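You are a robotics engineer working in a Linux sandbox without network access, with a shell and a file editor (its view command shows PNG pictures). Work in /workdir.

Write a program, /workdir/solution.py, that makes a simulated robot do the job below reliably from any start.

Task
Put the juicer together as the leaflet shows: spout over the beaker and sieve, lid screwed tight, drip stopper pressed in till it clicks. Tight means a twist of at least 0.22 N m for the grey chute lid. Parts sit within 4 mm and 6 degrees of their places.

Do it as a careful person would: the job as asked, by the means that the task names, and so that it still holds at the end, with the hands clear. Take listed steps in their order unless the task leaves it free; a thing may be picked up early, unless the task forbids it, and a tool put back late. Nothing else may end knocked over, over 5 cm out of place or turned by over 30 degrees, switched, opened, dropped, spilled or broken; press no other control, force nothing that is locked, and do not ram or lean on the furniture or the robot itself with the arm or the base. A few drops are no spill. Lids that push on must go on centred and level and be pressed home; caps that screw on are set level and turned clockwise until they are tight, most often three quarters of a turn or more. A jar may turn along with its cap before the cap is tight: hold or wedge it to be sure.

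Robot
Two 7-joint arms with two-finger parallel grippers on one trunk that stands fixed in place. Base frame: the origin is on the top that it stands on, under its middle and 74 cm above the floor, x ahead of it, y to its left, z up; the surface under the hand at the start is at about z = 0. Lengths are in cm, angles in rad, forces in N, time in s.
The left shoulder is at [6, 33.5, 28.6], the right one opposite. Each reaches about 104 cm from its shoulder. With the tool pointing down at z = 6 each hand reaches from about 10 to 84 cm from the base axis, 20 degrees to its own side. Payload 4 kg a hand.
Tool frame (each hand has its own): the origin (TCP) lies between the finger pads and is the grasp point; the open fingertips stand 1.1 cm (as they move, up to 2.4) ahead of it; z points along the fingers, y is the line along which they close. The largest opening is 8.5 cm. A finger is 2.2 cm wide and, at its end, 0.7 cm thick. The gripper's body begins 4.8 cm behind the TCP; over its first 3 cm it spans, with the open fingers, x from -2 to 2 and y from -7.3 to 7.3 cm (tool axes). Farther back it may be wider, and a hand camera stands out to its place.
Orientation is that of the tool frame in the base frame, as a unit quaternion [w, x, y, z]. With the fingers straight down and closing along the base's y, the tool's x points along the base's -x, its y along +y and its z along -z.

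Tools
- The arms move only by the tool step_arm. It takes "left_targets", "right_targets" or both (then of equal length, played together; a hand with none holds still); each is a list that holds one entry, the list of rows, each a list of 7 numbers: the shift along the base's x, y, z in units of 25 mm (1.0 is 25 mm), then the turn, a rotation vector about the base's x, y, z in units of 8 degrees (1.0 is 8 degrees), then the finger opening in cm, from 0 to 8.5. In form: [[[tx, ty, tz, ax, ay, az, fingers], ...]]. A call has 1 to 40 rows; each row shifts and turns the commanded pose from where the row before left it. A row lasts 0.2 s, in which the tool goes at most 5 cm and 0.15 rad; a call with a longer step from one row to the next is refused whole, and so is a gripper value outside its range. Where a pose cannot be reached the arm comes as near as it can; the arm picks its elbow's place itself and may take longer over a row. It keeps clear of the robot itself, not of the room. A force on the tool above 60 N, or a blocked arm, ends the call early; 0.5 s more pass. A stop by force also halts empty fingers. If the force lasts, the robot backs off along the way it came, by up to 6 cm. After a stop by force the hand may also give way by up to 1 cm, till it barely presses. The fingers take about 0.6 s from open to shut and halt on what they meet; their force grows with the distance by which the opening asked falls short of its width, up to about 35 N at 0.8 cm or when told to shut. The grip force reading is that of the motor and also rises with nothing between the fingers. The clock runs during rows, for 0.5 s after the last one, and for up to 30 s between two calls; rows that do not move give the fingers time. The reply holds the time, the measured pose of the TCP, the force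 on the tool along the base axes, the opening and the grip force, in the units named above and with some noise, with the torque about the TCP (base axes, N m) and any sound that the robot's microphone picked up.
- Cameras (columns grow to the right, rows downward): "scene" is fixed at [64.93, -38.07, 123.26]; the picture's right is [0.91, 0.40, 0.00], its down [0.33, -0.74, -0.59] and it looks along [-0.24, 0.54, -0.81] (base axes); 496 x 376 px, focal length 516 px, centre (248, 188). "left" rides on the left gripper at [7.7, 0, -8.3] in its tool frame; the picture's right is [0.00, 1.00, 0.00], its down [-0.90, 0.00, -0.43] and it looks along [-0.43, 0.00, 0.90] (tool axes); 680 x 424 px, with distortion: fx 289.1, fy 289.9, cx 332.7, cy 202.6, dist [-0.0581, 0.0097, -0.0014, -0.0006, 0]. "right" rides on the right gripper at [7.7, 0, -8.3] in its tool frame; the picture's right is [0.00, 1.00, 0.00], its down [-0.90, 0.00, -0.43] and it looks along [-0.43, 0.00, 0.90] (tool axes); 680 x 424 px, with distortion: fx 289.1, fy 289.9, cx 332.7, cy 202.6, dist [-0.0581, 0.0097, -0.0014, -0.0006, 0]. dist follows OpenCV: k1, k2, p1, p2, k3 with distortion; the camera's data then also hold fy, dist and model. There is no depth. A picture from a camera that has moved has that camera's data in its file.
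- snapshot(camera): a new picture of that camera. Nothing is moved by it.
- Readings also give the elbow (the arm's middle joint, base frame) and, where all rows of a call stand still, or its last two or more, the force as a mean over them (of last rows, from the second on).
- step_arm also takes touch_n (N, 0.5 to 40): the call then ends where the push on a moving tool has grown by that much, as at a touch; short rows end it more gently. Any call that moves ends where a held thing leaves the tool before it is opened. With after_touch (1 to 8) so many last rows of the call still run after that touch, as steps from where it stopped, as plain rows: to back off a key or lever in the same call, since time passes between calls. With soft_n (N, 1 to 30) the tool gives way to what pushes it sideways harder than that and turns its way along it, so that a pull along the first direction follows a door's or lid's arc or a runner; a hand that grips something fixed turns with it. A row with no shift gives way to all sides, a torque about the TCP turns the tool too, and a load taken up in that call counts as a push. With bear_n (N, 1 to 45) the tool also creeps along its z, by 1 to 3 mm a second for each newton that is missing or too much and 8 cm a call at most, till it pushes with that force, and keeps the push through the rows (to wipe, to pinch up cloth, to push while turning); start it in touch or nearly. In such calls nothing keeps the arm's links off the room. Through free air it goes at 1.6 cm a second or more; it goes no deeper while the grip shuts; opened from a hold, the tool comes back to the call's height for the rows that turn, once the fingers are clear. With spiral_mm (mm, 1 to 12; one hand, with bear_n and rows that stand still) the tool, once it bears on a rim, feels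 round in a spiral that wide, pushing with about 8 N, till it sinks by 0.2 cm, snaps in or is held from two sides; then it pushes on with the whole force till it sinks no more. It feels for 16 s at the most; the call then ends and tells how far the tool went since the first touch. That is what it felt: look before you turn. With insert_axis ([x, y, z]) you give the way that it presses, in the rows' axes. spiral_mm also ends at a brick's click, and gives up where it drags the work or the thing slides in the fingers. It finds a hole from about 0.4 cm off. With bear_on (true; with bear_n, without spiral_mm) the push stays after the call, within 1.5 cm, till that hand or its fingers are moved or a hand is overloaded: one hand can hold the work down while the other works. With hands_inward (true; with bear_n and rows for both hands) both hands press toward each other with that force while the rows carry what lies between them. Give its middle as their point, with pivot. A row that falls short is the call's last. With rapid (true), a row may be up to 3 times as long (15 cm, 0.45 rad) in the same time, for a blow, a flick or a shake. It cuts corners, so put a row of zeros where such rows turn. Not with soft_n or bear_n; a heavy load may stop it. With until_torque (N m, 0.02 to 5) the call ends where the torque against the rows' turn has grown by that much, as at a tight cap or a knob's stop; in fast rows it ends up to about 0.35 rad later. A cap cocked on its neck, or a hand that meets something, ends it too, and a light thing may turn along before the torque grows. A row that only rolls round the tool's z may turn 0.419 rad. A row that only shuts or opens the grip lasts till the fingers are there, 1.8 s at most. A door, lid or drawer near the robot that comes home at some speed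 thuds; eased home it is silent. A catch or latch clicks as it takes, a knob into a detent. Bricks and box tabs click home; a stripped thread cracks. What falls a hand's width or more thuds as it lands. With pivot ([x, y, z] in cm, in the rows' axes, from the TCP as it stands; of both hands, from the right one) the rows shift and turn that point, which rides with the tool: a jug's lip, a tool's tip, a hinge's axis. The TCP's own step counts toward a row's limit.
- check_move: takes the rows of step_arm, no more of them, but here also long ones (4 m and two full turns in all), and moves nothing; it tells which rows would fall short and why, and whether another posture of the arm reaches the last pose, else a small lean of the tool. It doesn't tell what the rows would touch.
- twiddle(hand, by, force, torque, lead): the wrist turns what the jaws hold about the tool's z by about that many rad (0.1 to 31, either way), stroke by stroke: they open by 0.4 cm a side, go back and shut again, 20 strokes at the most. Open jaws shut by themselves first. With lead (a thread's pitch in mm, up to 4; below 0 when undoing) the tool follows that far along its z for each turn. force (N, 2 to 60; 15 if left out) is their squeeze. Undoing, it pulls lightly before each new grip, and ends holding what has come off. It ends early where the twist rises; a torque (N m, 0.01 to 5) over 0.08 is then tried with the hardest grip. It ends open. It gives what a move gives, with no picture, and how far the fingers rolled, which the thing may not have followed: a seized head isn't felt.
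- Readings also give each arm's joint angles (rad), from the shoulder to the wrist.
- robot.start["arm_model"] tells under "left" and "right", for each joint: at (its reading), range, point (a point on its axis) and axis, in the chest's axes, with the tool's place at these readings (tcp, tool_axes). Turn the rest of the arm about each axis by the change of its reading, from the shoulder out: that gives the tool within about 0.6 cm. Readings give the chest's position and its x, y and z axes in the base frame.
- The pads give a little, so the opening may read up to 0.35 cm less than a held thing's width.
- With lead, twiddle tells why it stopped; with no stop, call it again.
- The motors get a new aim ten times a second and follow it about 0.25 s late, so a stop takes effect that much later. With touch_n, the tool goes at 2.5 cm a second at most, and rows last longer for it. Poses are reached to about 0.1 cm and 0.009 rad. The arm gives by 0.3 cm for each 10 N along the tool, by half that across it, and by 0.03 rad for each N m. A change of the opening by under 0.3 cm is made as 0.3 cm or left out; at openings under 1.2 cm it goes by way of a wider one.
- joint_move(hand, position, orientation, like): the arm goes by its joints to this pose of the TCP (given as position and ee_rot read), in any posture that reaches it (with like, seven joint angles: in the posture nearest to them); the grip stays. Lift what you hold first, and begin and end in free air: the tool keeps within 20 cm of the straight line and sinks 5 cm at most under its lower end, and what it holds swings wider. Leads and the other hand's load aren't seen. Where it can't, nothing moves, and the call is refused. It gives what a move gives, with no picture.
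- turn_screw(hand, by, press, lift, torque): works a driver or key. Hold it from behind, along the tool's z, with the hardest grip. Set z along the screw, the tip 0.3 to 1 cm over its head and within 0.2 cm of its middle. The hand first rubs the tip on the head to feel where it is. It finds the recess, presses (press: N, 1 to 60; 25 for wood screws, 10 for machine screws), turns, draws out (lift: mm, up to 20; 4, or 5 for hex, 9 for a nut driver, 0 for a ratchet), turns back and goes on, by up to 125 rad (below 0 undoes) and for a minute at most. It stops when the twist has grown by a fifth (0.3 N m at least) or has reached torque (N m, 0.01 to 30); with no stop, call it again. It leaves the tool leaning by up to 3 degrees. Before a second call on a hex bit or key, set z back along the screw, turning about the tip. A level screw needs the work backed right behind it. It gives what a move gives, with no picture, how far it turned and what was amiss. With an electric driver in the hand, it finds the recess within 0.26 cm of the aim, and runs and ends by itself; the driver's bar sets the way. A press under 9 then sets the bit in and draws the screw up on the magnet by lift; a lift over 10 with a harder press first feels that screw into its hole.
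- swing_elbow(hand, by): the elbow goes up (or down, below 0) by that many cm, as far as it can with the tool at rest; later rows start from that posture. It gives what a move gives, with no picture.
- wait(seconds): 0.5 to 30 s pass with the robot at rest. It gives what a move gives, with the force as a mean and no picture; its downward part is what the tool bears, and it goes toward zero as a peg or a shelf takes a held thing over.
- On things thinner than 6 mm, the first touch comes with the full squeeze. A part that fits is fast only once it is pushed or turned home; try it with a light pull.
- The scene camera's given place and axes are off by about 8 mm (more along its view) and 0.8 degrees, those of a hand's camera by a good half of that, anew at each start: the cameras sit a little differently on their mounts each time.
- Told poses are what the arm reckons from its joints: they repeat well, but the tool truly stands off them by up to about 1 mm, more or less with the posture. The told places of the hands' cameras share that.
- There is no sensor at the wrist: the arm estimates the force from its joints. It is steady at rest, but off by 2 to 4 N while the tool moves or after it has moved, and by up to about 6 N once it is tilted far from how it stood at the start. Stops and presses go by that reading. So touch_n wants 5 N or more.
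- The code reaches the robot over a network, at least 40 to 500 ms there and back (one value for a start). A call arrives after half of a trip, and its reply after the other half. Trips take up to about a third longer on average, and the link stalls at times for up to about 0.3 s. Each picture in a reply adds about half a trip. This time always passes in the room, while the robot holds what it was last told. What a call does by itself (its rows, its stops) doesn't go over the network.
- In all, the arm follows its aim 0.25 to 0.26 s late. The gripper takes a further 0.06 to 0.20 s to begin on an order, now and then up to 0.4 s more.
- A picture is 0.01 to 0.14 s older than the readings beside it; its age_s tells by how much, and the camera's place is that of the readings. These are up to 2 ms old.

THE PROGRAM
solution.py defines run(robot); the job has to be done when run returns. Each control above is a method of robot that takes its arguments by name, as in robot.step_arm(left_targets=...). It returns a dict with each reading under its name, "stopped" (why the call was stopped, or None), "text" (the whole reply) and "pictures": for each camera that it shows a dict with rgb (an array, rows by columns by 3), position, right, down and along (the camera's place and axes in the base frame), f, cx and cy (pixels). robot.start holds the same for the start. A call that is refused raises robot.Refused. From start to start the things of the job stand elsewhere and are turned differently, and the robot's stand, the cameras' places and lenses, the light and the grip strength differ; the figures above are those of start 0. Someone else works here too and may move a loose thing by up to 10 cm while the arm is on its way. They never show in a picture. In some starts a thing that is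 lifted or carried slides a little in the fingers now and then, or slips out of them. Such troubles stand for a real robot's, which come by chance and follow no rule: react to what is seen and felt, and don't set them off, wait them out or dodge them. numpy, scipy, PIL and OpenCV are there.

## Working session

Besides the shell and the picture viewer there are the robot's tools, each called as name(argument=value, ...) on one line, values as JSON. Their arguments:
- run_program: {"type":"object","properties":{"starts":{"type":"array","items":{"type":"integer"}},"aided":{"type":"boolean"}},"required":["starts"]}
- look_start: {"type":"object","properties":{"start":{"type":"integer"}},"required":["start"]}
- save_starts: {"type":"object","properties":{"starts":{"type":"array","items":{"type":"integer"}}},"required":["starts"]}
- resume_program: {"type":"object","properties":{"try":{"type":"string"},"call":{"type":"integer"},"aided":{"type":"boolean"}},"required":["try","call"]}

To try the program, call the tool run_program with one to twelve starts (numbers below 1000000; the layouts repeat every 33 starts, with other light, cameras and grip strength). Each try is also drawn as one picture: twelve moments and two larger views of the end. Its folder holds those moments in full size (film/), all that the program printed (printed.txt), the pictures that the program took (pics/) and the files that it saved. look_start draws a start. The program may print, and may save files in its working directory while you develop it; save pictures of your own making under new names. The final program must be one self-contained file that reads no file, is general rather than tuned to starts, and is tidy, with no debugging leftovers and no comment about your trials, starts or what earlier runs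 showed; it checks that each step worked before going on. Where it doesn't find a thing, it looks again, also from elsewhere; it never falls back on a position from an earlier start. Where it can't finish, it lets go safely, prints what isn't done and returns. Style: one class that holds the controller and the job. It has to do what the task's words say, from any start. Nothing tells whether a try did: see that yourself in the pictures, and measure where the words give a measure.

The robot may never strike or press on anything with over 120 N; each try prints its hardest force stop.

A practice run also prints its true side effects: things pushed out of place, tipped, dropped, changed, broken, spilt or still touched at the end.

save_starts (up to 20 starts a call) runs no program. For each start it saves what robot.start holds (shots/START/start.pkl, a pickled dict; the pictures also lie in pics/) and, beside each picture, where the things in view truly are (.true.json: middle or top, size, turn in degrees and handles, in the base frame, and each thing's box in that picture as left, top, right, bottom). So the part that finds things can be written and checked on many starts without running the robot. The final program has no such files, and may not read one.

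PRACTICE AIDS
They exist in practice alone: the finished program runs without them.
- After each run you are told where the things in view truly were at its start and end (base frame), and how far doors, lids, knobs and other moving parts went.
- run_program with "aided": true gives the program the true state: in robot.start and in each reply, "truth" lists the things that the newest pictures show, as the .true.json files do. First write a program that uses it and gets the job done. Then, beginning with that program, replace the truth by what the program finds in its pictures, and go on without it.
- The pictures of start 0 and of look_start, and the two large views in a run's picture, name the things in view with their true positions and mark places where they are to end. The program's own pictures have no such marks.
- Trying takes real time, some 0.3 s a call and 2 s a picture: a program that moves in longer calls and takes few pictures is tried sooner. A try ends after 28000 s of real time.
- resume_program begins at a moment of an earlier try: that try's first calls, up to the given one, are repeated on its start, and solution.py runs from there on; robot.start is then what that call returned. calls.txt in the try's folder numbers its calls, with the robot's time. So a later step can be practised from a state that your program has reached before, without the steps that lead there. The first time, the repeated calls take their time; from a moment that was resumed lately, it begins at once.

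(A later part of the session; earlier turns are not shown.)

```bash
cd /workdir; python3 -c "
import json,pickle
ref=None
for i in range(35):
    t={}
    for c in ['scene','left','right']:
        for th in json.load(open(f'shots/{i}/pics/000_{c}.true.json'))['things']: t[th['name']]=th
    s=pickle.load(open(f'shots/{i}/start.pkl','rb'))
    k={n:(v['centre'],v['yaw'],v['size']) for n,v in t.items()}
    if ref is None: ref=k
    print(i, [ (n,k.get(n)) for n in set(ref)|set(k) if k.get(n)!=ref.get(n)], s['left_position'], s['right_position'], s['left_joint angles'], s['right_joint angles'],[(p['rgb'].shape, p['f']) for p in s['pictures'].values()])
"
python3 -c "
from PIL import Image
Image.open('/workdir/shots/11/pics/000_scene.png').resize((1488,1128),Image.LANCZOS).save('/workdir/pics/a.png')
Image.open('/workdir/shots/12/pics/000_scene.png').resize((1488,1128),Image.LANCZOS).save('/workdir/pics/b.png')
"
```

```text
0 [] [41.8, 48.07, 29.79] [37.5, 3.29, 35.53] [0.056, 0.222, 0.572, 1.669, -0.124, 1.29, -2.601] [0.902, 0.405, 0.08, 1.192, -0.031, 1.546, 2.313] [((376, 496, 3), 516.5), ((424, 680, 3), 289.1), ((424, 680, 3), 289.1)]
1 [] [43.39, 61.46, 28.84] [37.53, 2.25, 37.47] [-0.391, 0.412, 0.4, 1.421, -0.161, 1.34, -2.344] [0.874, 0.386, 0.061, 1.159, -0.023, 1.599, 2.323] [((376, 496, 3), 425.7), ((424, 680, 3), 289.1), ((424, 680, 3), 289.1)]
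2 [] [39.97, 51.91, 32.22] [37.04, 6.52, 26.34] [-0.061, 0.204, 0.562, 1.606, -0.112, 1.363, -2.506] [0.909, 0.494, 0.012, 1.344, -0.007, 1.306, 2.243] [((376, 496, 3), 516.5), ((424, 680, 3), 289.1), ((424, 680, 3), 289.1)]
3 [] [42.35, 62.17, 32.76] [37.18, 5.74, 34.23] [-0.41, 0.384, 0.415, 1.333, -0.154, 1.454, -2.327] [0.909, 0.449, 0.033, 1.162, -0.014, 1.529, 2.262] [((376, 496, 3), 516.5), ((424, 680, 3), 289.1), ((424, 680, 3), 289.1)]
4 [] [37.19, 45.4, 37.35] [37.41, 3.83, 26.43] [-0.103, 0.047, 0.298, 1.6, -0.014, 1.497, -2.74] [0.848, 0.45, -0.021, 1.414, 0.01, 1.278, 2.271] [((376, 496, 3), 516.5), ((424, 680, 3), 289.1), ((424, 680, 3), 289.1)]
5 [] [40.89, 52.14, 39.29] [37.56, 2.94, 32.39] [0.007, 0.218, 0.675, 1.375, -0.136, 1.595, -2.489] [0.864, 0.405, 0.026, 1.29, -0.01, 1.445, 2.302] [((376, 496, 3), 405.5), ((424, 680, 3), 289.1), ((424, 680, 3), 289.1)]
6 [] [38.12, 49.78, 32.43] [37.15, 5.98, 34.49] [0.058, 0.138, 0.634, 1.676, -0.084, 1.354, -2.553] [0.901, 0.452, 0.014, 1.148, -0.009, 1.538, 2.251] [((376, 496, 3), 418.7), ((424, 680, 3), 289.1), ((424, 680, 3), 289.1)]
7 [] [35.5, 51.58, 36.2] [37.58, 0.28, 33.55] [-0.194, 0.082, 0.412, 1.602, -0.033, 1.466, -2.534] [0.813, 0.356, 0.009, 1.328, -0.005, 1.459, 2.337] [((376, 496, 3), 499.5), ((424, 680, 3), 289.1), ((424, 680, 3), 289.1)]
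8 [] [36.51, 46.01, 38.59] [37.56, 2.44, 26.38] [-0.096, 0.035, 0.326, 1.571, -0.012, 1.538, -2.716] [0.836, 0.429, -0.009, 1.449, 0.003, 1.264, 2.297] [((376, 496, 3), 516.5), ((424, 680, 3), 289.1), ((424, 680, 3), 289.1)]
9 [] [35.4, 46.5, 38.31] [37.1, 5.93, 29.85] [-0.25, 0.017, 0.19, 1.599, -0.003, 1.525, -2.7] [0.892, 0.466, -0.003, 1.276, 0.002, 1.4, 2.246] [((376, 496, 3), 421.3), ((424, 680, 3), 289.1), ((424, 680, 3), 289.1)]
10 [] [39.68, 48.52, 37.43] [37.39, 4.07, 28.71] [0.082, 0.14, 0.614, 1.511, -0.082, 1.515, -2.608] [0.871, 0.44, 0.009, 1.354, -0.005, 1.346, 2.279] [((376, 496, 3), 516.5), ((424, 680, 3), 289.1), ((424, 680, 3), 289.1)]
11 [] [39.08, 49.02, 35.85] [37.5, 2.88, 32.89] [0.009, 0.133, 0.545, 1.566, -0.07, 1.463, -2.602] [0.885, 0.401, 0.061, 1.279, -0.026, 1.461, 2.314] [((376, 496, 3), 395.6), ((424, 680, 3), 289.1), ((424, 680, 3), 289.1)]
12 [] [37.86, 57.7, 35.14] [37.05, 6.48, 26.4] [-0.415, 0.216, 0.319, 1.477, -0.068, 1.461, -2.405] [0.904, 0.494, 0.003, 1.344, -0.002, 1.304, 2.241] [((376, 496, 3), 515.7), ((424, 680, 3), 289.1), ((424, 680, 3), 289.1)]
13 [] [33.98, 52.72, 36.57] [45.92, 2.37, 36.01] [-0.377, 0.065, 0.262, 1.606, -0.017, 1.475, -2.501] [0.651, 0.557, -0.154, 0.937, 0.08, 1.651, 2.368] [((376, 496, 3), 462.7), ((424, 680, 3), 289.1), ((424, 680, 3), 289.1)]
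14 [] [35.32, 51.78, 37.34] [45.26, 8.07, 32.32] [-0.183, 0.077, 0.433, 1.571, -0.033, 1.501, -2.525] [0.815, 0.648, 0.023, 0.885, -0.014, 1.607, 2.344] [((376, 496, 3), 516.5), ((424, 680, 3), 289.1), ((424, 680, 3), 289.1)]
15 [] [35.59, 51.62, 35.95] [37.62, 0.04, 30.29] [-0.159, 0.084, 0.452, 1.609, -0.037, 1.457, -2.527] [0.803, 0.365, -0.002, 1.419, 0.0, 1.358, 2.337] [((376, 496, 3), 516.5), ((424, 680, 3), 289.1), ((424, 680, 3), 289.1)]
16 [] [41.57, 57.87, 35.04] [36.88, 7.35, 32.08] [-0.134, 0.321, 0.689, 1.393, -0.204, 1.496, -2.327] [0.949, 0.48, 0.059, 1.182, -0.028, 1.48, 2.248] [((376, 496, 3), 516.5), ((424, 680, 3), 289.1), ((424, 680, 3), 289.1)]
17 [] [39.65, 48.55, 39.22] [37.43, 3.83, 26.43] [0.07, 0.138, 0.606, 1.456, -0.079, 1.571, -2.609] [0.86, 0.452, -0.002, 1.412, 0.0, 1.278, 2.279] [((376, 496, 3), 423.0), ((424, 680, 3), 289.1), ((424, 680, 3), 289.1)]
18 [] [38.03, 58.32, 34.58] [37.33, 4.61, 29.47] [-0.365, 0.236, 0.4, 1.477, -0.087, 1.45, -2.374] [0.894, 0.443, 0.031, 1.323, -0.014, 1.374, 2.279] [((376, 496, 3), 494.3), ((424, 680, 3), 289.1), ((424, 680, 3), 289.1)]
19 [] [39.74, 52.29, 35.98] [37.24, 5.4, 26.39] [-0.166, 0.182, 0.443, 1.499, -0.079, 1.477, -2.532] [0.89, 0.476, 0.007, 1.374, -0.003, 1.293, 2.26] [((376, 496, 3), 509.1), ((424, 680, 3), 289.1), ((424, 680, 3), 289.1)]
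20 [] [40.32, 48.06, 36.13] [37.25, 5.42, 31.25] [0.225, 0.166, 0.778, 1.543, -0.117, 1.48, -2.583] [0.913, 0.45, 0.047, 1.257, -0.021, 1.436, 2.274] [((376, 496, 3), 511.4), ((424, 680, 3), 289.1), ((424, 680, 3), 289.1)]
21 [('juicer leaflet', ([0.9, 64.2, 13.3], 89.0, [42.0, 19.3, 26.5]))] [37.47, 51.28, 32.04] [37.35, 4.77, 29.18] [-0.15, 0.138, 0.443, 1.677, -0.061, 1.34, -2.538] [0.911, 0.449, 0.059, 1.326, -0.026, 1.368, 2.286] [((376, 496, 3), 516.5), ((424, 680, 3), 289.1), ((424, 680, 3), 289.1)]
22 [] [39.63, 52.37, 38.08] [37.18, 5.78, 28.47] [-0.112, 0.182, 0.522, 1.438, -0.091, 1.546, -2.515] [0.89, 0.469, -0.003, 1.316, 0.002, 1.356, 2.25] [((376, 496, 3), 415.5), ((424, 680, 3), 289.1), ((424, 680, 3), 289.1)]
23 [] [38.89, 47.18, 31.54] [37.21, 5.61, 29.11] [-0.033, 0.127, 0.433, 1.705, -0.054, 1.321, -2.665] [0.885, 0.464, -0.007, 1.304, 0.003, 1.374, 2.25] [((376, 496, 3), 516.5), ((424, 680, 3), 289.1), ((424, 680, 3), 289.1)]
24 [('juicer board', None), ('juicer leaflet', ([-1.5, 61.2, 13.3], 98.0, [42.0, 19.3, 26.5])), ('juicer base', None)] [21.03, 78.1, 29.0] [37.59, 1.58, 36.84] [-1.063, 0.417, 0.291, 1.393, -0.12, 1.349, -1.784] [0.827, 0.375, -0.002, 1.196, 0.0, 1.573, 2.313] [((376, 496, 3), 469.8), ((424, 680, 3), 289.1), ((424, 680, 3), 289.1)]
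25 [] [40.78, 57.15, 33.84] [37.48, 3.41, 35.46] [-0.307, 0.276, 0.414, 1.452, -0.11, 1.438, -2.419] [0.904, 0.407, 0.08, 1.19, -0.031, 1.545, 2.313] [((376, 496, 3), 484.7), ((424, 680, 3), 289.1), ((424, 680, 3), 289.1)]
26 [] [35.02, 46.68, 36.74] [45.09, 9.1, 30.05] [-0.293, 0.014, 0.154, 1.651, -0.002, 1.477, -2.693] [0.829, 0.665, 0.019, 0.927, -0.01, 1.548, 2.328] [((376, 496, 3), 418.9), ((424, 680, 3), 289.1), ((424, 680, 3), 289.1)]
27 [] [43.31, 59.86, 28.67] [37.27, 4.93, 33.68] [-0.375, 0.386, 0.372, 1.461, -0.141, 1.321, -2.384] [0.899, 0.436, 0.033, 1.201, -0.014, 1.504, 2.274] [((376, 496, 3), 516.5), ((424, 680, 3), 289.1), ((424, 680, 3), 289.1)]
28 [] [40.03, 45.65, 29.15] [37.12, 6.11, 33.1] [0.206, 0.168, 0.67, 1.759, -0.108, 1.251, -2.649] [0.906, 0.457, 0.016, 1.185, -0.007, 1.499, 2.251] [((376, 496, 3), 516.5), ((424, 680, 3), 289.1), ((424, 680, 3), 289.1)]
29 [] [35.49, 50.41, 35.43] [37.55, 0.71, 32.92] [-0.14, 0.068, 0.433, 1.642, -0.028, 1.438, -2.566] [0.833, 0.365, 0.028, 1.335, -0.012, 1.443, 2.335] [((376, 496, 3), 417.4), ((424, 680, 3), 289.1), ((424, 680, 3), 289.1)]
30 [] [41.96, 62.45, 30.67] [37.28, 4.93, 35.86] [-0.403, 0.391, 0.433, 1.395, -0.164, 1.391, -2.304] [0.881, 0.435, 0.003, 1.136, -0.002, 1.571, 2.264] [((376, 496, 3), 489.7), ((424, 680, 3), 289.1), ((424, 680, 3), 289.1)]
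31 [] [36.82, 50.8, 33.99] [37.23, 4.94, 26.41] [-0.024, 0.11, 0.571, 1.651, -0.059, 1.398, -2.538] [0.881, 0.468, 0.003, 1.386, -0.002, 1.288, 2.265] [((376, 496, 3), 516.5), ((424, 680, 3), 289.1), ((424, 680, 3), 289.1)]
32 [] [39.71, 48.57, 30.72] [37.42, 3.82, 30.04] [0.298, 0.202, 0.901, 1.703, -0.164, 1.314, -2.51] [0.88, 0.429, 0.028, 1.33, -0.012, 1.384, 2.29] [((376, 496, 3), 405.9), ((424, 680, 3), 289.1), ((424, 680, 3), 289.1)]
33 [] [43.52, 48.52, 33.27] [37.56, 1.9, 28.6] [0.419, 0.356, 1.161, 1.538, -0.328, 1.463, -2.388] [0.831, 0.405, -0.003, 1.414, 0.0, 1.323, 2.309] [((376, 496, 3), 404.9), ((424, 680, 3), 289.1), ((424, 680, 3), 289.1)]
34 [] [37.48, 51.49, 32.79] [37.57, 2.12, 26.46] [-0.152, 0.136, 0.449, 1.655, -0.061, 1.365, -2.534] [0.829, 0.422, -0.01, 1.457, 0.005, 1.26, 2.302] [((376, 496, 3), 516.5), ((424, 680, 3), 289.1), ((424, 680, 3), 289.1)]
```

View /workdir/pics/a.png

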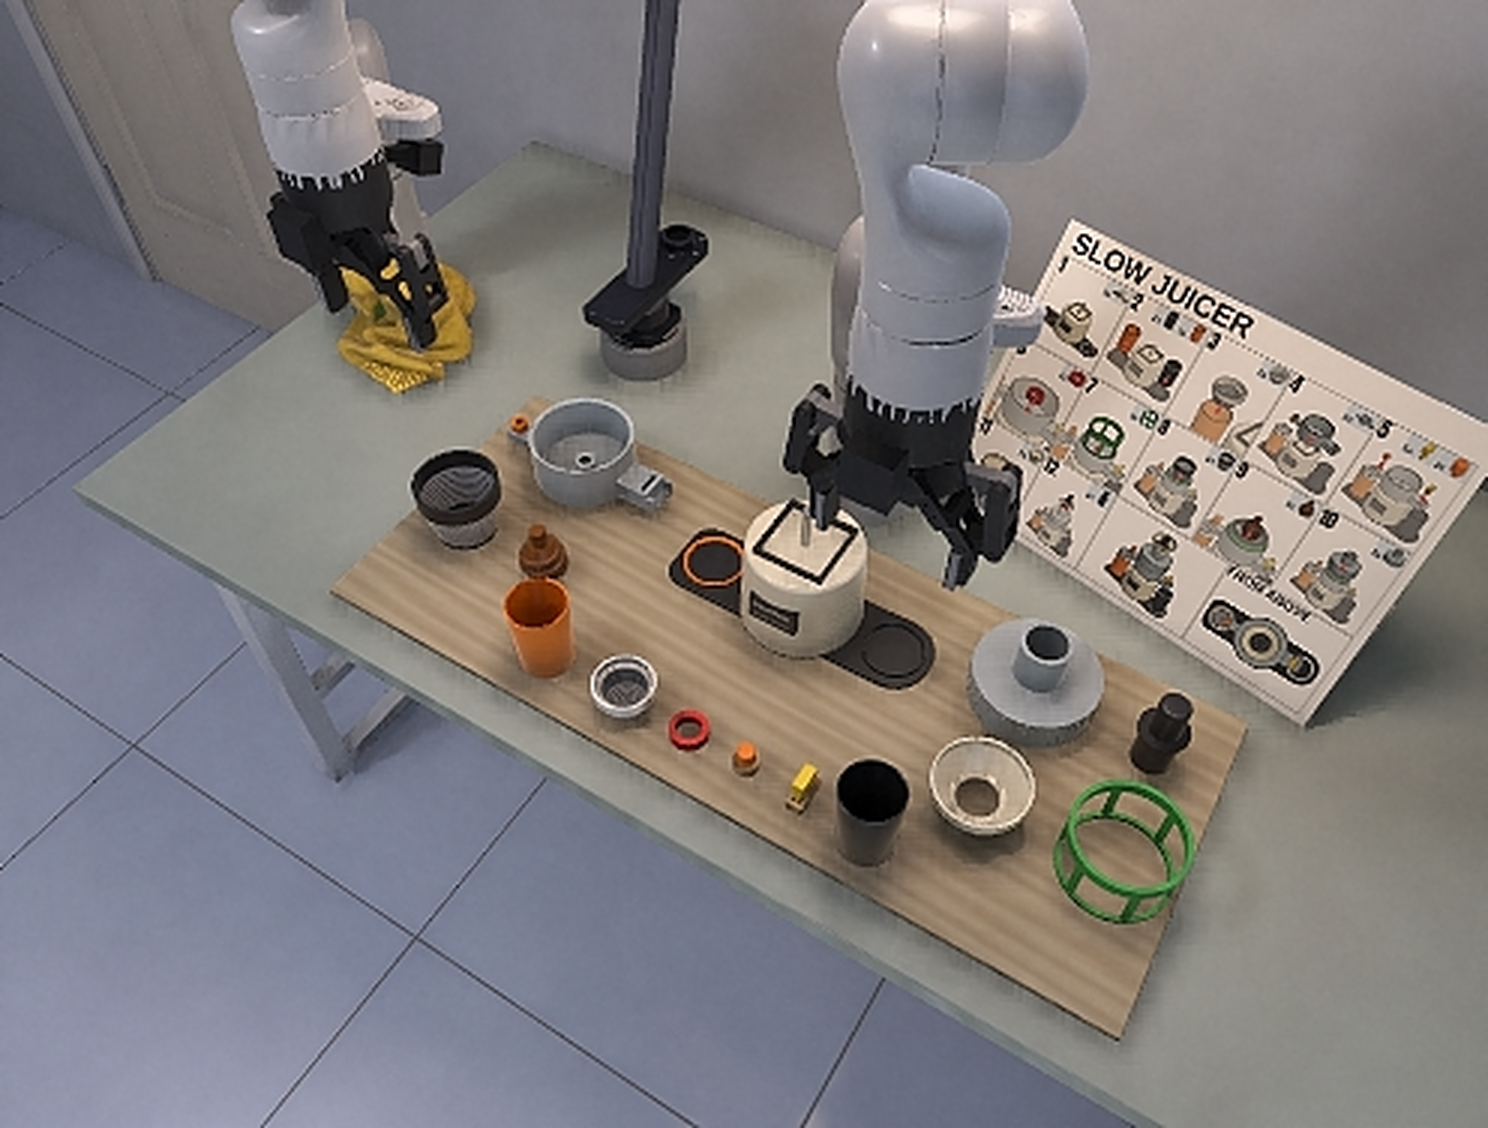

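View /workdir/pics/b.png

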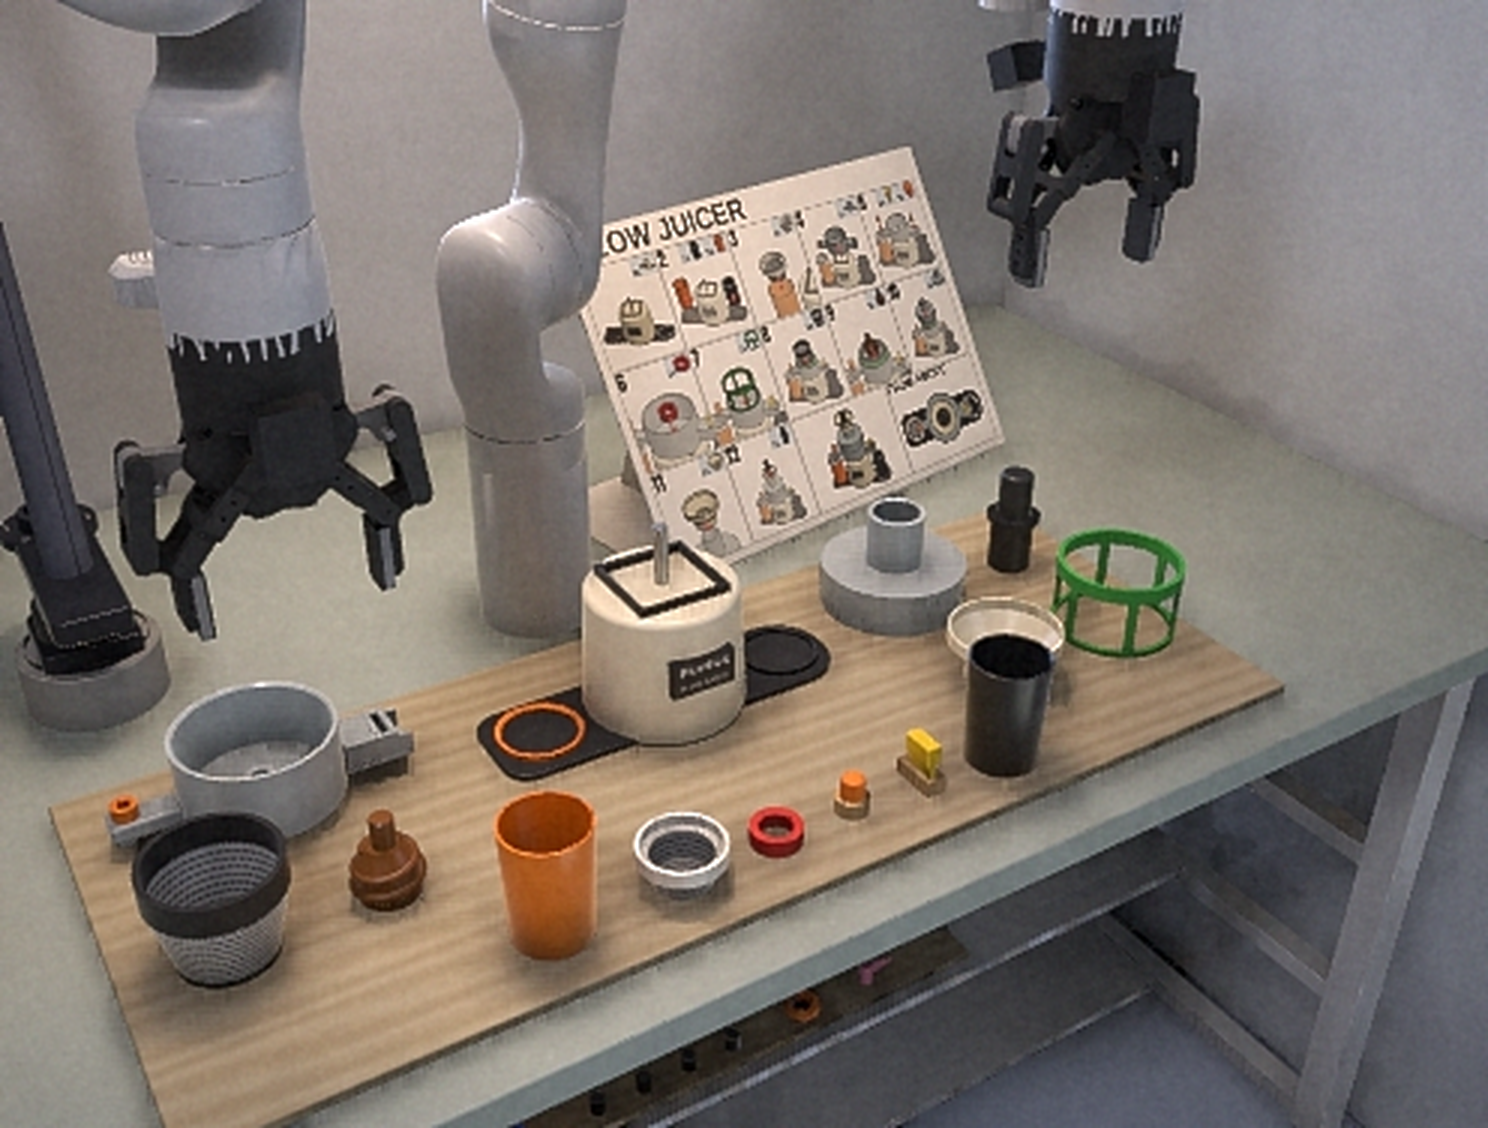

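```bash
mkdir -p /workdir/dev && cd /workdir && cat > dev/lib.py <<'EOF'
import math, time, pickle, os
import numpy as np, cv2
from scipy.spatial.transform import Rotation as Rot

def qR(q): return Rot.from_quat([q[1], q[2], q[3], q[0]]).as_matrix()
def Rq(R):
    x, y, z, w = Rot.from_matrix(R).as_quat(); return [w, x, y, z]
DOWN = np.diag([-1., 1., -1.])
def Rz(a): return Rot.from_euler('z', a, degrees=True).as_matrix()
def Ry(a): return Rot.from_euler('y', a, degrees=True).as_matrix()
def Rx(a): return Rot.from_euler('x', a, degrees=True).as_matrix()
CAM = np.array([7.7, 0, -8.3])
def down(yaw, pitch=0): return Rz(yaw) @ Ry(pitch) @ DOWN

class X:
    def __init__(s, robot):
        s.r = robot; s.last = robot.start; s.n = 0
        s.p = {h: np.array(robot.start[h + '_position'], float) for h in ('left', 'right')}
        s.R = {h: qR(robot.start[h + '_ee_rot']) for h in ('left', 'right')}
        s.g = {h: 8.5 for h in ('left', 'right')}
    def show(s, h, tag=''):
        o = s.last
        print(tag, 't', o['time'], h, o[h + '_position'], np.round(Rot.from_matrix(qR(o[h + '_ee_rot']) @ DOWN.T).as_euler('xyz', degrees=True), 1), 'F', o[h + '_ft_force'], 'M', o[h + '_moment'], 'g', o[h + '_opening'], o[h + '_finger_force'], 'q', o[h + '_joint angles'], o['stopped'], [l for l in o['text'].split('\n') if not l.startswith(('time', 'left_', 'right_', 'chest'))])
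    def sync(s, h):
        s.p[h] = np.array(s.last[h + '_position'], float); s.R[h] = qR(s.last[h + '_ee_rot'])
    def go(s, h, p=None, R=None, g=None, v=3.0, w=0.14, hold=0, **kw):
        p = s.p[h] if p is None else np.array(p, float); R = s.R[h] if R is None else R
        g = s.g[h] if g is None else g
        d = p - s.p[h]; rv = Rot.from_matrix(R @ s.R[h].T).as_rotvec()
        n = max(1, math.ceil(np.linalg.norm(d) / v), math.ceil(np.linalg.norm(rv) / w))
        rows = [list(d / n / 2.5) + list(np.degrees(rv) / n / 8) + [g]] * n + [[0] * 6 + [g]] * hold
        while rows:
            s.last = s.r.step_arm(**{h + '_targets': [[[float(a) for a in r] for r in rows[:40]]]}, **kw); rows = rows[40:]
            if s.last['stopped']: break
        s.p[h], s.R[h], s.g[h] = p, R, g
        if s.last['stopped'] or kw: s.sync(h)
        return s.last
    def snap(s, cam, name):
        o = s.r.snapshot(camera=cam)
        pic = dict(o['pictures'][cam]); pic['truth'] = o.get('truth')
        for k in o:
            if k.startswith(('left_', 'right_')): pic[k] = o[k]
        pickle.dump(pic, open(name + '.pkl', 'wb'))
        cv2.imwrite(name + '.png', pic['rgb'][:, :, ::-1])
        return pic
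EOF
cat > dev/e1.py <<'EOF'
def run(robot):
    x = X(robot)
    t=time.time()
    x.go('left', [35, 62, 32], down(-90)); x.show('left'); print(time.time()-t, list(x.last['pictures']), x.last.keys())
    print(x.last['text'])
    x.go('left', [30, 62, 32], down(-180+0.01)); x.show('left')
    R = down(-180, -25)
    al = R @ np.array([-.43, 0, .9]); print(al)
    for i, (c, d) in enumerate([((3, 63, 14), 30), ((0, 54, 19), 20), ((0, 63, 19), 20), ((0, 72, 19), 20), ((6, 72, 9), 20), ((6, 63, 9), 20), ((6, 54, 9), 20)]):
        cam = np.array(c) - al * d
        p = cam - R @ CAM
        x.go('left', p, R); x.show('left')
        x.snap('left', f'leaf{i}')
    x.snap('scene', 'scene')
EOF
cat dev/lib.py dev/e1.py > solution.py; python3 -c "
exec(open('dev/lib.py').read())
R=down(-180,-25);al=R@np.array([-.43,0,.9]);print(al,R)
for c,d in [((3, 63, 14), 30), ((0, 54, 19), 20),((6, 72, 9), 20)]:
    print(np.array(c)-al*d-R@CAM)
"; cat shots/21/pics/*true.json | tr '{' '\n' | grep leaf
```

```text
[-7.70068784e-01 -9.43062271e-17 -6.33951156e-01] [[ 9.06307787e-01  1.22464680e-16 -4.22618262e-01]
 [ 1.10990693e-16 -1.00000000e+00 -5.17558102e-17]
 [-4.22618262e-01  0.00000000e+00 -9.06307787e-01]]
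[15.61576199 63.         28.75034066]
[ 4.91507415 54.         27.4108291 ]
[10.91507415 72.         17.4108291 ]
"name": "juicer leaflet", "centre": [0.9, 64.2, 13.3], "size": [42.0, 19.3, 26.5], "yaw": 89.0, "tilt": 0, "foot_top_z": [0.0, 26.5]}]}
"name": "juicer leaflet", "centre": [0.9, 64.2, 13.3], "size": [42.0, 19.3, 26.5], "yaw": 89.0, "tilt": 0, "foot_top_z": [0.0, 26.5]}]}
"name": "juicer leaflet", "centre": [0.9, 64.2, 13.3], "size": [42.0, 19.3, 26.5], "yaw": 89.0, "tilt": 0, "foot_top_z": [0.0, 26.5], "box": [189, 46, 300, 175]}]}
```

run_program(starts=[21], aided=true)

```text
start 21: the program ran to its end; ended at 16 s after 17 calls; force stops 0; side effects: none; picture: runs/004_start21/film.png
truly, at the start (base frame, cm): orange beaker middle [41.0, 17.5, 5.1], turned 90.0 degrees; black pulp cup middle [41.7, 51.7, 5.1], turned 90.0 degrees; white sieve middle [41.0, 26.5, 2.4], turned 90.0 degrees; grey juicing bowl middle [20.0, 6.6, 3.9], turned 90.0 degrees; red seal middle [41.0, 33.5, 1.6], turned 90.0 degrees; green wiper ring middle [33.0, 70.5, 3.9], turned 90.0 degrees; strainer basket middle [32.5, 0.5, 4.4], turned 90.0 degrees; brown auger middle [32.5, 10.5, 3.8], turned 90.0 degrees; cream hopper middle [33.9, 58.3, 3.0], turned 90.0 degrees; black pusher middle [21.5, 69.5, 5.3], turned 90.0 degrees; yellow pulp gate middle [41.0, 45.3, 2.7], turned 90.0 degrees; grey chute lid middle [20.7, 57.8, 4.9], turned 90.0 degrees; orange drip stopper middle [41.0, 39.5, 2.4], turned 90.0 degrees; juicer base middle [23.5, 35.0, 8.2], turned 90.0 degrees; juicer board middle [29.5, 35.0, 1.1], turned 90.0 degrees; juicer leaflet middle [0.9, 64.2, 13.3], turned 89.0 degrees
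truly, at the end (base frame, cm): orange beaker middle [41.0, 17.5, 5.1], turned 90.0 degrees; black pulp cup middle [41.7, 51.7, 5.1], turned 90.0 degrees; white sieve middle [41.0, 26.5, 2.4], turned 90.0 degrees; grey juicing bowl middle [20.0, 6.6, 3.9], turned 90.0 degrees; red seal middle [41.0, 33.5, 1.6], turned 90.0 degrees; green wiper ring middle [33.0, 70.5, 3.9], turned 90.0 degrees; strainer basket middle [32.5, 0.5, 4.4], turned 90.0 degrees; brown auger middle [32.5, 10.5, 3.8], turned 90.0 degrees; cream hopper middle [33.9, 58.3, 3.0], turned 90.0 degrees; black pusher middle [21.5, 69.5, 5.3], turned 90.0 degrees; yellow pulp gate middle [41.0, 45.3, 2.7], turned 90.0 degrees; grey chute lid middle [20.7, 57.8, 4.9], turned 90.0 degrees; orange drip stopper middle [41.0, 39.5, 2.4], turned 90.0 degrees; juicer leaflet middle [0.9, 64.2, 13.3], turned 89.0 degrees; juicer base middle [23.5, 35.0, 8.2], turned 90.0 degrees; juicer board middle [29.5, 35.0, 1.1], turned 90.0 degrees
rce: 0.0
left_joint angles: [-0.522, 0.251, 0.349, 1.536, -0.086, 1.375, -0.691]
left_elbow: [15.0, 38.79, 69.3]
right_position: [37.35, 4.77, 29.19]
right_ee_rot: [0.0, 0.001, 1.0, 0.001]
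right_ft_force: [0.0, 0.0, 0.0]
right_moment: [0.01, -0.01, 0.0]
right_opening: 8.52
right_finger_force: 0.0
right_joint angles: [0.911, 0.449, 0.059, 1.326, -0.026, 1.368, 2.286]
right_elbow: [17.59, -18.9, 66.5]
left joints allow a turn about the tool's z of: [4.014, -3.316]
chest position: [0.01, 0.0, 28.58]
chest axes: [[1.0, 0.0, 0.0], [0.0, 1.0, 0.0], [0.0, 0.0, 1.0]]
 t 5.9 left [29.9, 61.97, 32.02] [  0.   0. 180.] F [-1.9, -1.5, 0.1] M [0.31, -0.27, -0.09] g 8.52 0.1 q [-0.733, 0.162, 0.182, 1.639, -0.03, 1.344, 0.918] None ["left joints allow a turn about the tool's z of: [2.269, -4.014]"]
[-7.70068784e-01 -9.43062271e-17 -6.33951156e-01]
 t 7.5 left [15.43, 62.97, 28.79] [  0.2 -25.  179.8] F [0.0, -0.6, 1.5] M [0.28, -0.13, -0.05] g 8.52 0.1 q [-0.73, 0.209, 0.246, 1.787, 0.311, 1.412, 0.888] None ["left joints allow a turn about the tool's z of: [2.269, -5.585]"]
 t 9.2 left [4.79, 53.94, 27.46] [  0.  -25.  179.9] F [2.3, -1.5, 0.5] M [0.32, 0.29, -0.14] g 8.52 0.1 q [-0.759, -0.098, 0.276, 2.161, 0.41, 1.33, 0.883] None ["left joints allow a turn about the tool's z of: [2.094, -3.84]"]
 t 10.6 left [4.78, 63.03, 27.42] [  0.2 -25.  179.9] F [0.6, -3.6, -0.5] M [0.6, 0.05, -0.33] g 8.52 0.1 q [-0.846, 0.108, 0.391, 1.965, 0.391, 1.253, 1.084] None ["left joints allow a turn about the tool's z of: [1.92, -4.189]"]
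 t 11.8 left [4.79, 72.06, 27.44] [  0.2 -25.  179.9] F [-0.7, -4.0, -0.7] M [0.65, -0.18, -0.3] g 8.52 0.1 q [-0.955, 0.309, 0.431, 1.717, 0.316, 1.251, 1.257] None ["left joints allow a turn about the tool's z of: [1.92, -5.76]"]
 t 13.2 left [10.83, 71.91, 17.4] [  0.2 -25.2 179.8] F [0.1, -2.1, -0.6] M [0.24, -0.04, -0.06] g 8.52 0.1 q [-0.894, 0.483, 0.349, 1.822, 0.291, 1.038, 1.049] None ["left joints allow a turn about the tool's z of: [2.269, -5.585]"]
 t 14.5 left [10.83, 62.91, 17.49] [-1.000e-01 -2.500e+01  1.799e+02] F [0.8, -2.8, -1.2] M [0.27, 0.34, -0.2] g 8.52 0.1 q [-0.761, 0.326, 0.344, 2.077, 0.337, 0.986, 0.881] None ["left joints allow a turn about the tool's z of: [2.443, -5.76]"]
 t 15.8 left [10.81, 53.95, 17.41] [-1.000e-01 -2.500e+01  1.798e+02] F [0.0, -3.2, -1.4] M [0.33, 0.14, -0.16] g 8.52 0.0 q [-0.609, 0.183, 0.295, 2.286, 0.349, 0.983, 0.672] None ["left joints allow a turn about the tool's z of: [2.443, -6.109]"]
```

```bash
cd /workdir; ls -R runs/004_start21 | head -70; head -50 runs/004_start21/printed.txt; cat runs/004_start21/calls.txt | cut -c1-200 | head; python3 -c "
from PIL import Image
import glob
fs=sorted(glob.glob('runs/004_start21/**/leaf*.png',recursive=True)); print(fs)
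Image.open(fs[0]).rotate(180).resize((1700,1060),Image.LANCZOS).save('pics/a.png')
"
```

```text
runs/004_start21:
calls.txt
film
film.png
leaf0.pkl
leaf0.png
leaf1.pkl
leaf1.png
leaf2.pkl
leaf2.png
leaf3.pkl
leaf3.png
leaf4.pkl
leaf4.png
leaf5.pkl
leaf5.png
leaf6.pkl
leaf6.png
pics
printed.txt
scene.pkl
scene.png
solution.py

runs/004_start21/film:
00_0s.png
01_0s.png
02_6s.png
03_6s.png
04_6s.png
05_12s.png
06_12s.png
07_16s.png
08_16s.png
09_16s.png
10_16s.png
11_16s.png

runs/004_start21/pics:
000_left.json
000_left.png
000_right.json
000_right.png
000_scene.json
000_scene.png
005_left.json
005_left.png
007_left.json
007_left.png
009_left.json
009_left.png
012_left.json
012_left.png
014_left.json
014_left.png
016_left.json
016_left.png
018_left.json
018_left.png
019_scene.json
019_scene.png
 t 3.0 left [35.0, 61.96, 32.01] [ -0.2  -0.2 -90.2] F [-0.9, -0.2, 0.1] M [-0.01, -0.27, -0.01] g 8.52 0.0 q [-0.522, 0.251, 0.349, 1.536, -0.086, 1.375, -0.691] None ["left joints allow a turn about the tool's z of: [4.014, -3.316]"]
1.7781956195831299 [] dict_keys(['stopped', 'text', 'time', 'left_position', 'left_ee_rot', 'left_ft_force', 'left_moment', 'left_opening', 'left_finger_force', 'left_joint angles', 'left_elbow', 'right_position', 'right_ee_rot', 'right_ft_force', 'right_moment', 'right_opening', 'right_finger_force', 'right_joint angles', 'right_elbow', "left joints allow a turn about the tool's z of", 'chest position', 'chest axes', 'truth', 'pictures'])
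time: 3.0
left_position: [35.0, 61.96, 32.01]
left_ee_rot: [0.0, 0.708, 0.706, -0.002]
left_ft_force: [-0.9, -0.2, 0.1]
left_moment: [-0.01, -0.27, -0.01]
left_opening: 8.52
left_finger_force: 0.0
left_joint angles: [-0.522, 0.251, 0.349, 1.536, -0.086, 1.375, -0.691]
left_elbow: [15.0, 38.79, 69.3]
right_position: [37.35, 4.77, 29.19]
right_ee_rot: [0.0, 0.001, 1.0, 0.001]
right_ft_force: [0.0, 0.0, 0.0]
right_moment: [0.01, -0.01, 0.0]
right_opening: 8.52
right_finger_force: 0.0
right_joint angles: [0.911, 0.449, 0.059, 1.326, -0.026, 1.368, 2.286]
right_elbow: [17.59, -18.9, 66.5]
left joints allow a turn about the tool's z of: [4.014, -3.316]
chest position: [0.01, 0.0, 28.58]
chest axes: [[1.0, 0.0, 0.0], [0.0, 1.0, 0.0], [0.0, 0.0, 1.0]]
 t 5.9 left [29.9, 61.97, 32.02] [  0.   0. 180.] F [-1.9, -1.5, 0.1] M [0.31, -0.27, -0.09] g 8.52 0.1 q [-0.733, 0.162, 0.182, 1.639, -0.03, 1.344, 0.918] None ["left joints allow a turn about the tool's z of: [2.269, -4.014]"]
[-7.70068784e-01 -9.43062271e-17 -6.33951156e-01]
 t 7.5 left [15.43, 62.97, 28.79] [  0.2 -25.  179.8] F [0.0, -0.6, 1.5] M [0.28, -0.13, -0.05] g 8.52 0.1 q [-0.73, 0.209, 0.246, 1.787, 0.311, 1.412, 0.888] None ["left joints allow a turn about the tool's z of: [2.269, -5.585]"]
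 t 9.2 left [4.79, 53.94, 27.46] [  0.  -25.  179.9] F [2.3, -1.5, 0.5] M [0.32, 0.29, -0.14] g 8.52 0.1 q [-0.759, -0.098, 0.276, 2.161, 0.41, 1.33, 0.883] None ["left joints allow a turn about the tool's z of: [2.094, -3.84]"]
 t 10.6 left [4.78, 63.03, 27.42] [  0.2 -25.  179.9] F [0.6, -3.6, -0.5] M [0.6, 0.05, -0.33] g 8.52 0.1 q [-0.846, 0.108, 0.391, 1.965, 0.391, 1.253, 1.084] None ["left joints allow a turn about the tool's z of: [1.92, -4.189]"]
 t 11.8 left [4.79, 72.06, 27.44] [  0.2 -25.  179.9] F [-0.7, -4.0, -0.7] M [0.65, -0.18, -0.3] g 8.52 0.1 q [-0.955, 0.309, 0.431, 1.717, 0.316, 1.251, 1.257] None ["left joints allow a turn about the tool's z of: [1.92, -5.76]"]
 t 13.2 left [10.83, 71.91, 17.4] [  0.2 -25.2 179.8] F [0.1, -2.1, -0.6] M [0.24, -0.04, -0.06] g 8.52 0.1 q [-0.894, 0.483, 0.349, 1.822, 0.291, 1.038, 1.049] None ["left joints allow a turn about the tool's z of: [2.269, -5.585]"]
 t 14.5 left [10.83, 62.91, 17.49] [-1.000e-01 -2.500e+01  1.799e+02] F [0.8, -2.8, -1.2] M [0.27, 0.34, -0.2] g 8.52 0.1 q [-0.761, 0.326, 0.344, 2.077, 0.337, 0.986, 0.881] None ["left joints allow a turn about the tool's z of: [2.443, -5.76]"]
 t 15.8 left [10.81, 53.95, 17.41] [-1.000e-01 -2.500e+01  1.798e+02] F [0.0, -3.2, -1.4] M [0.33, 0.14, -0.16] g 8.52 0.0 q [-0.609, 0.183, 0.295, 2.286, 0.349, 0.983, 0.672] None ["left joints allow a turn about the tool's z of: [2.443, -6.109]"]
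1 3.0 s step_arm
2 5.9 s step_arm
3 7.5 s step_arm
4 7.5 s snapshot
5 9.2 s step_arm
6 9.2 s snapshot
7 10.6 s step_arm
8 10.6 s snapshot
9 11.8 s step_arm
10 11.8 s snapshot
['runs/004_start21/leaf0.png', 'runs/004_start21/leaf1.png', 'runs/004_start21/leaf2.png', 'runs/004_start21/leaf3.png', 'runs/004_start21/leaf4.png', 'runs/004_start21/leaf5.png', 'runs/004_start21/leaf6.png']
```

View /workdir/pics/a.png

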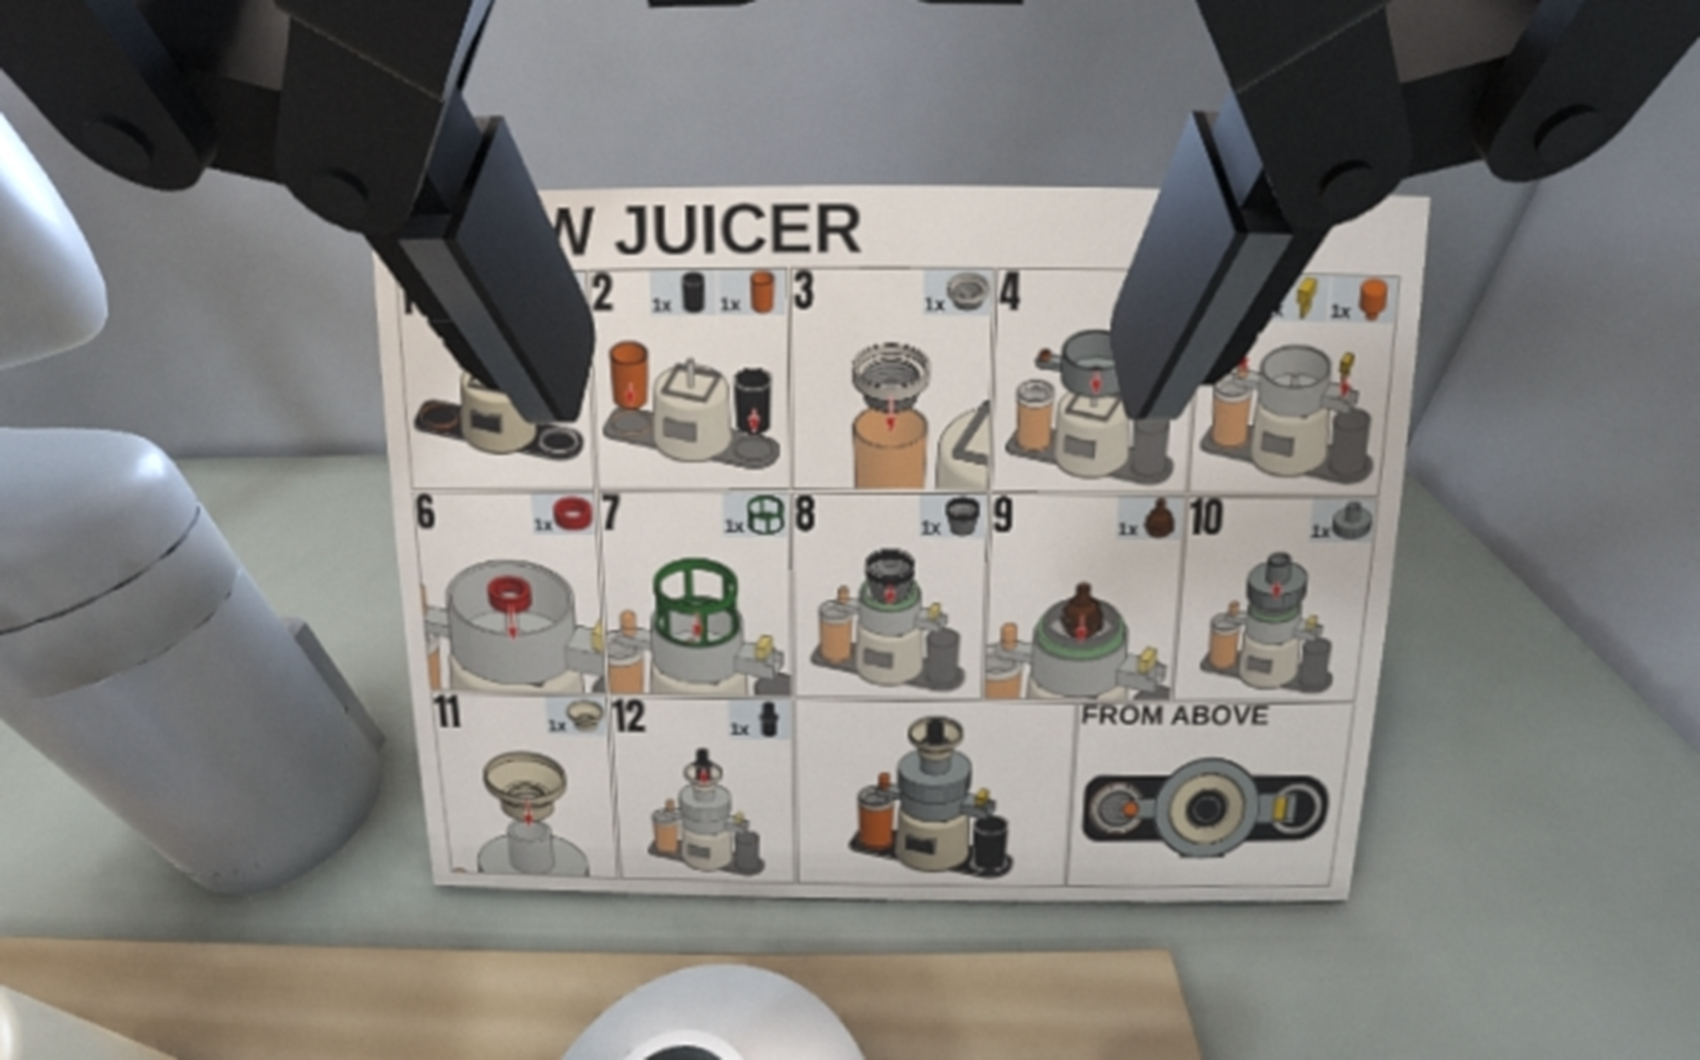

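```bash
cd /workdir; python3 -c "
from PIL import Image
im=Image.new('RGB',(1920,1400))
for k,i in enumerate([1,3,6,4]):
    a=Image.open(f'runs/004_start21/leaf{i}.png').rotate(180).crop((130,110,550,416)).resize((960,700),Image.LANCZOS)
    im.paste(a,((k%2)*960,(k//2)*700))
im.save('pics/a.png')
"
```

```text
(no output)
```

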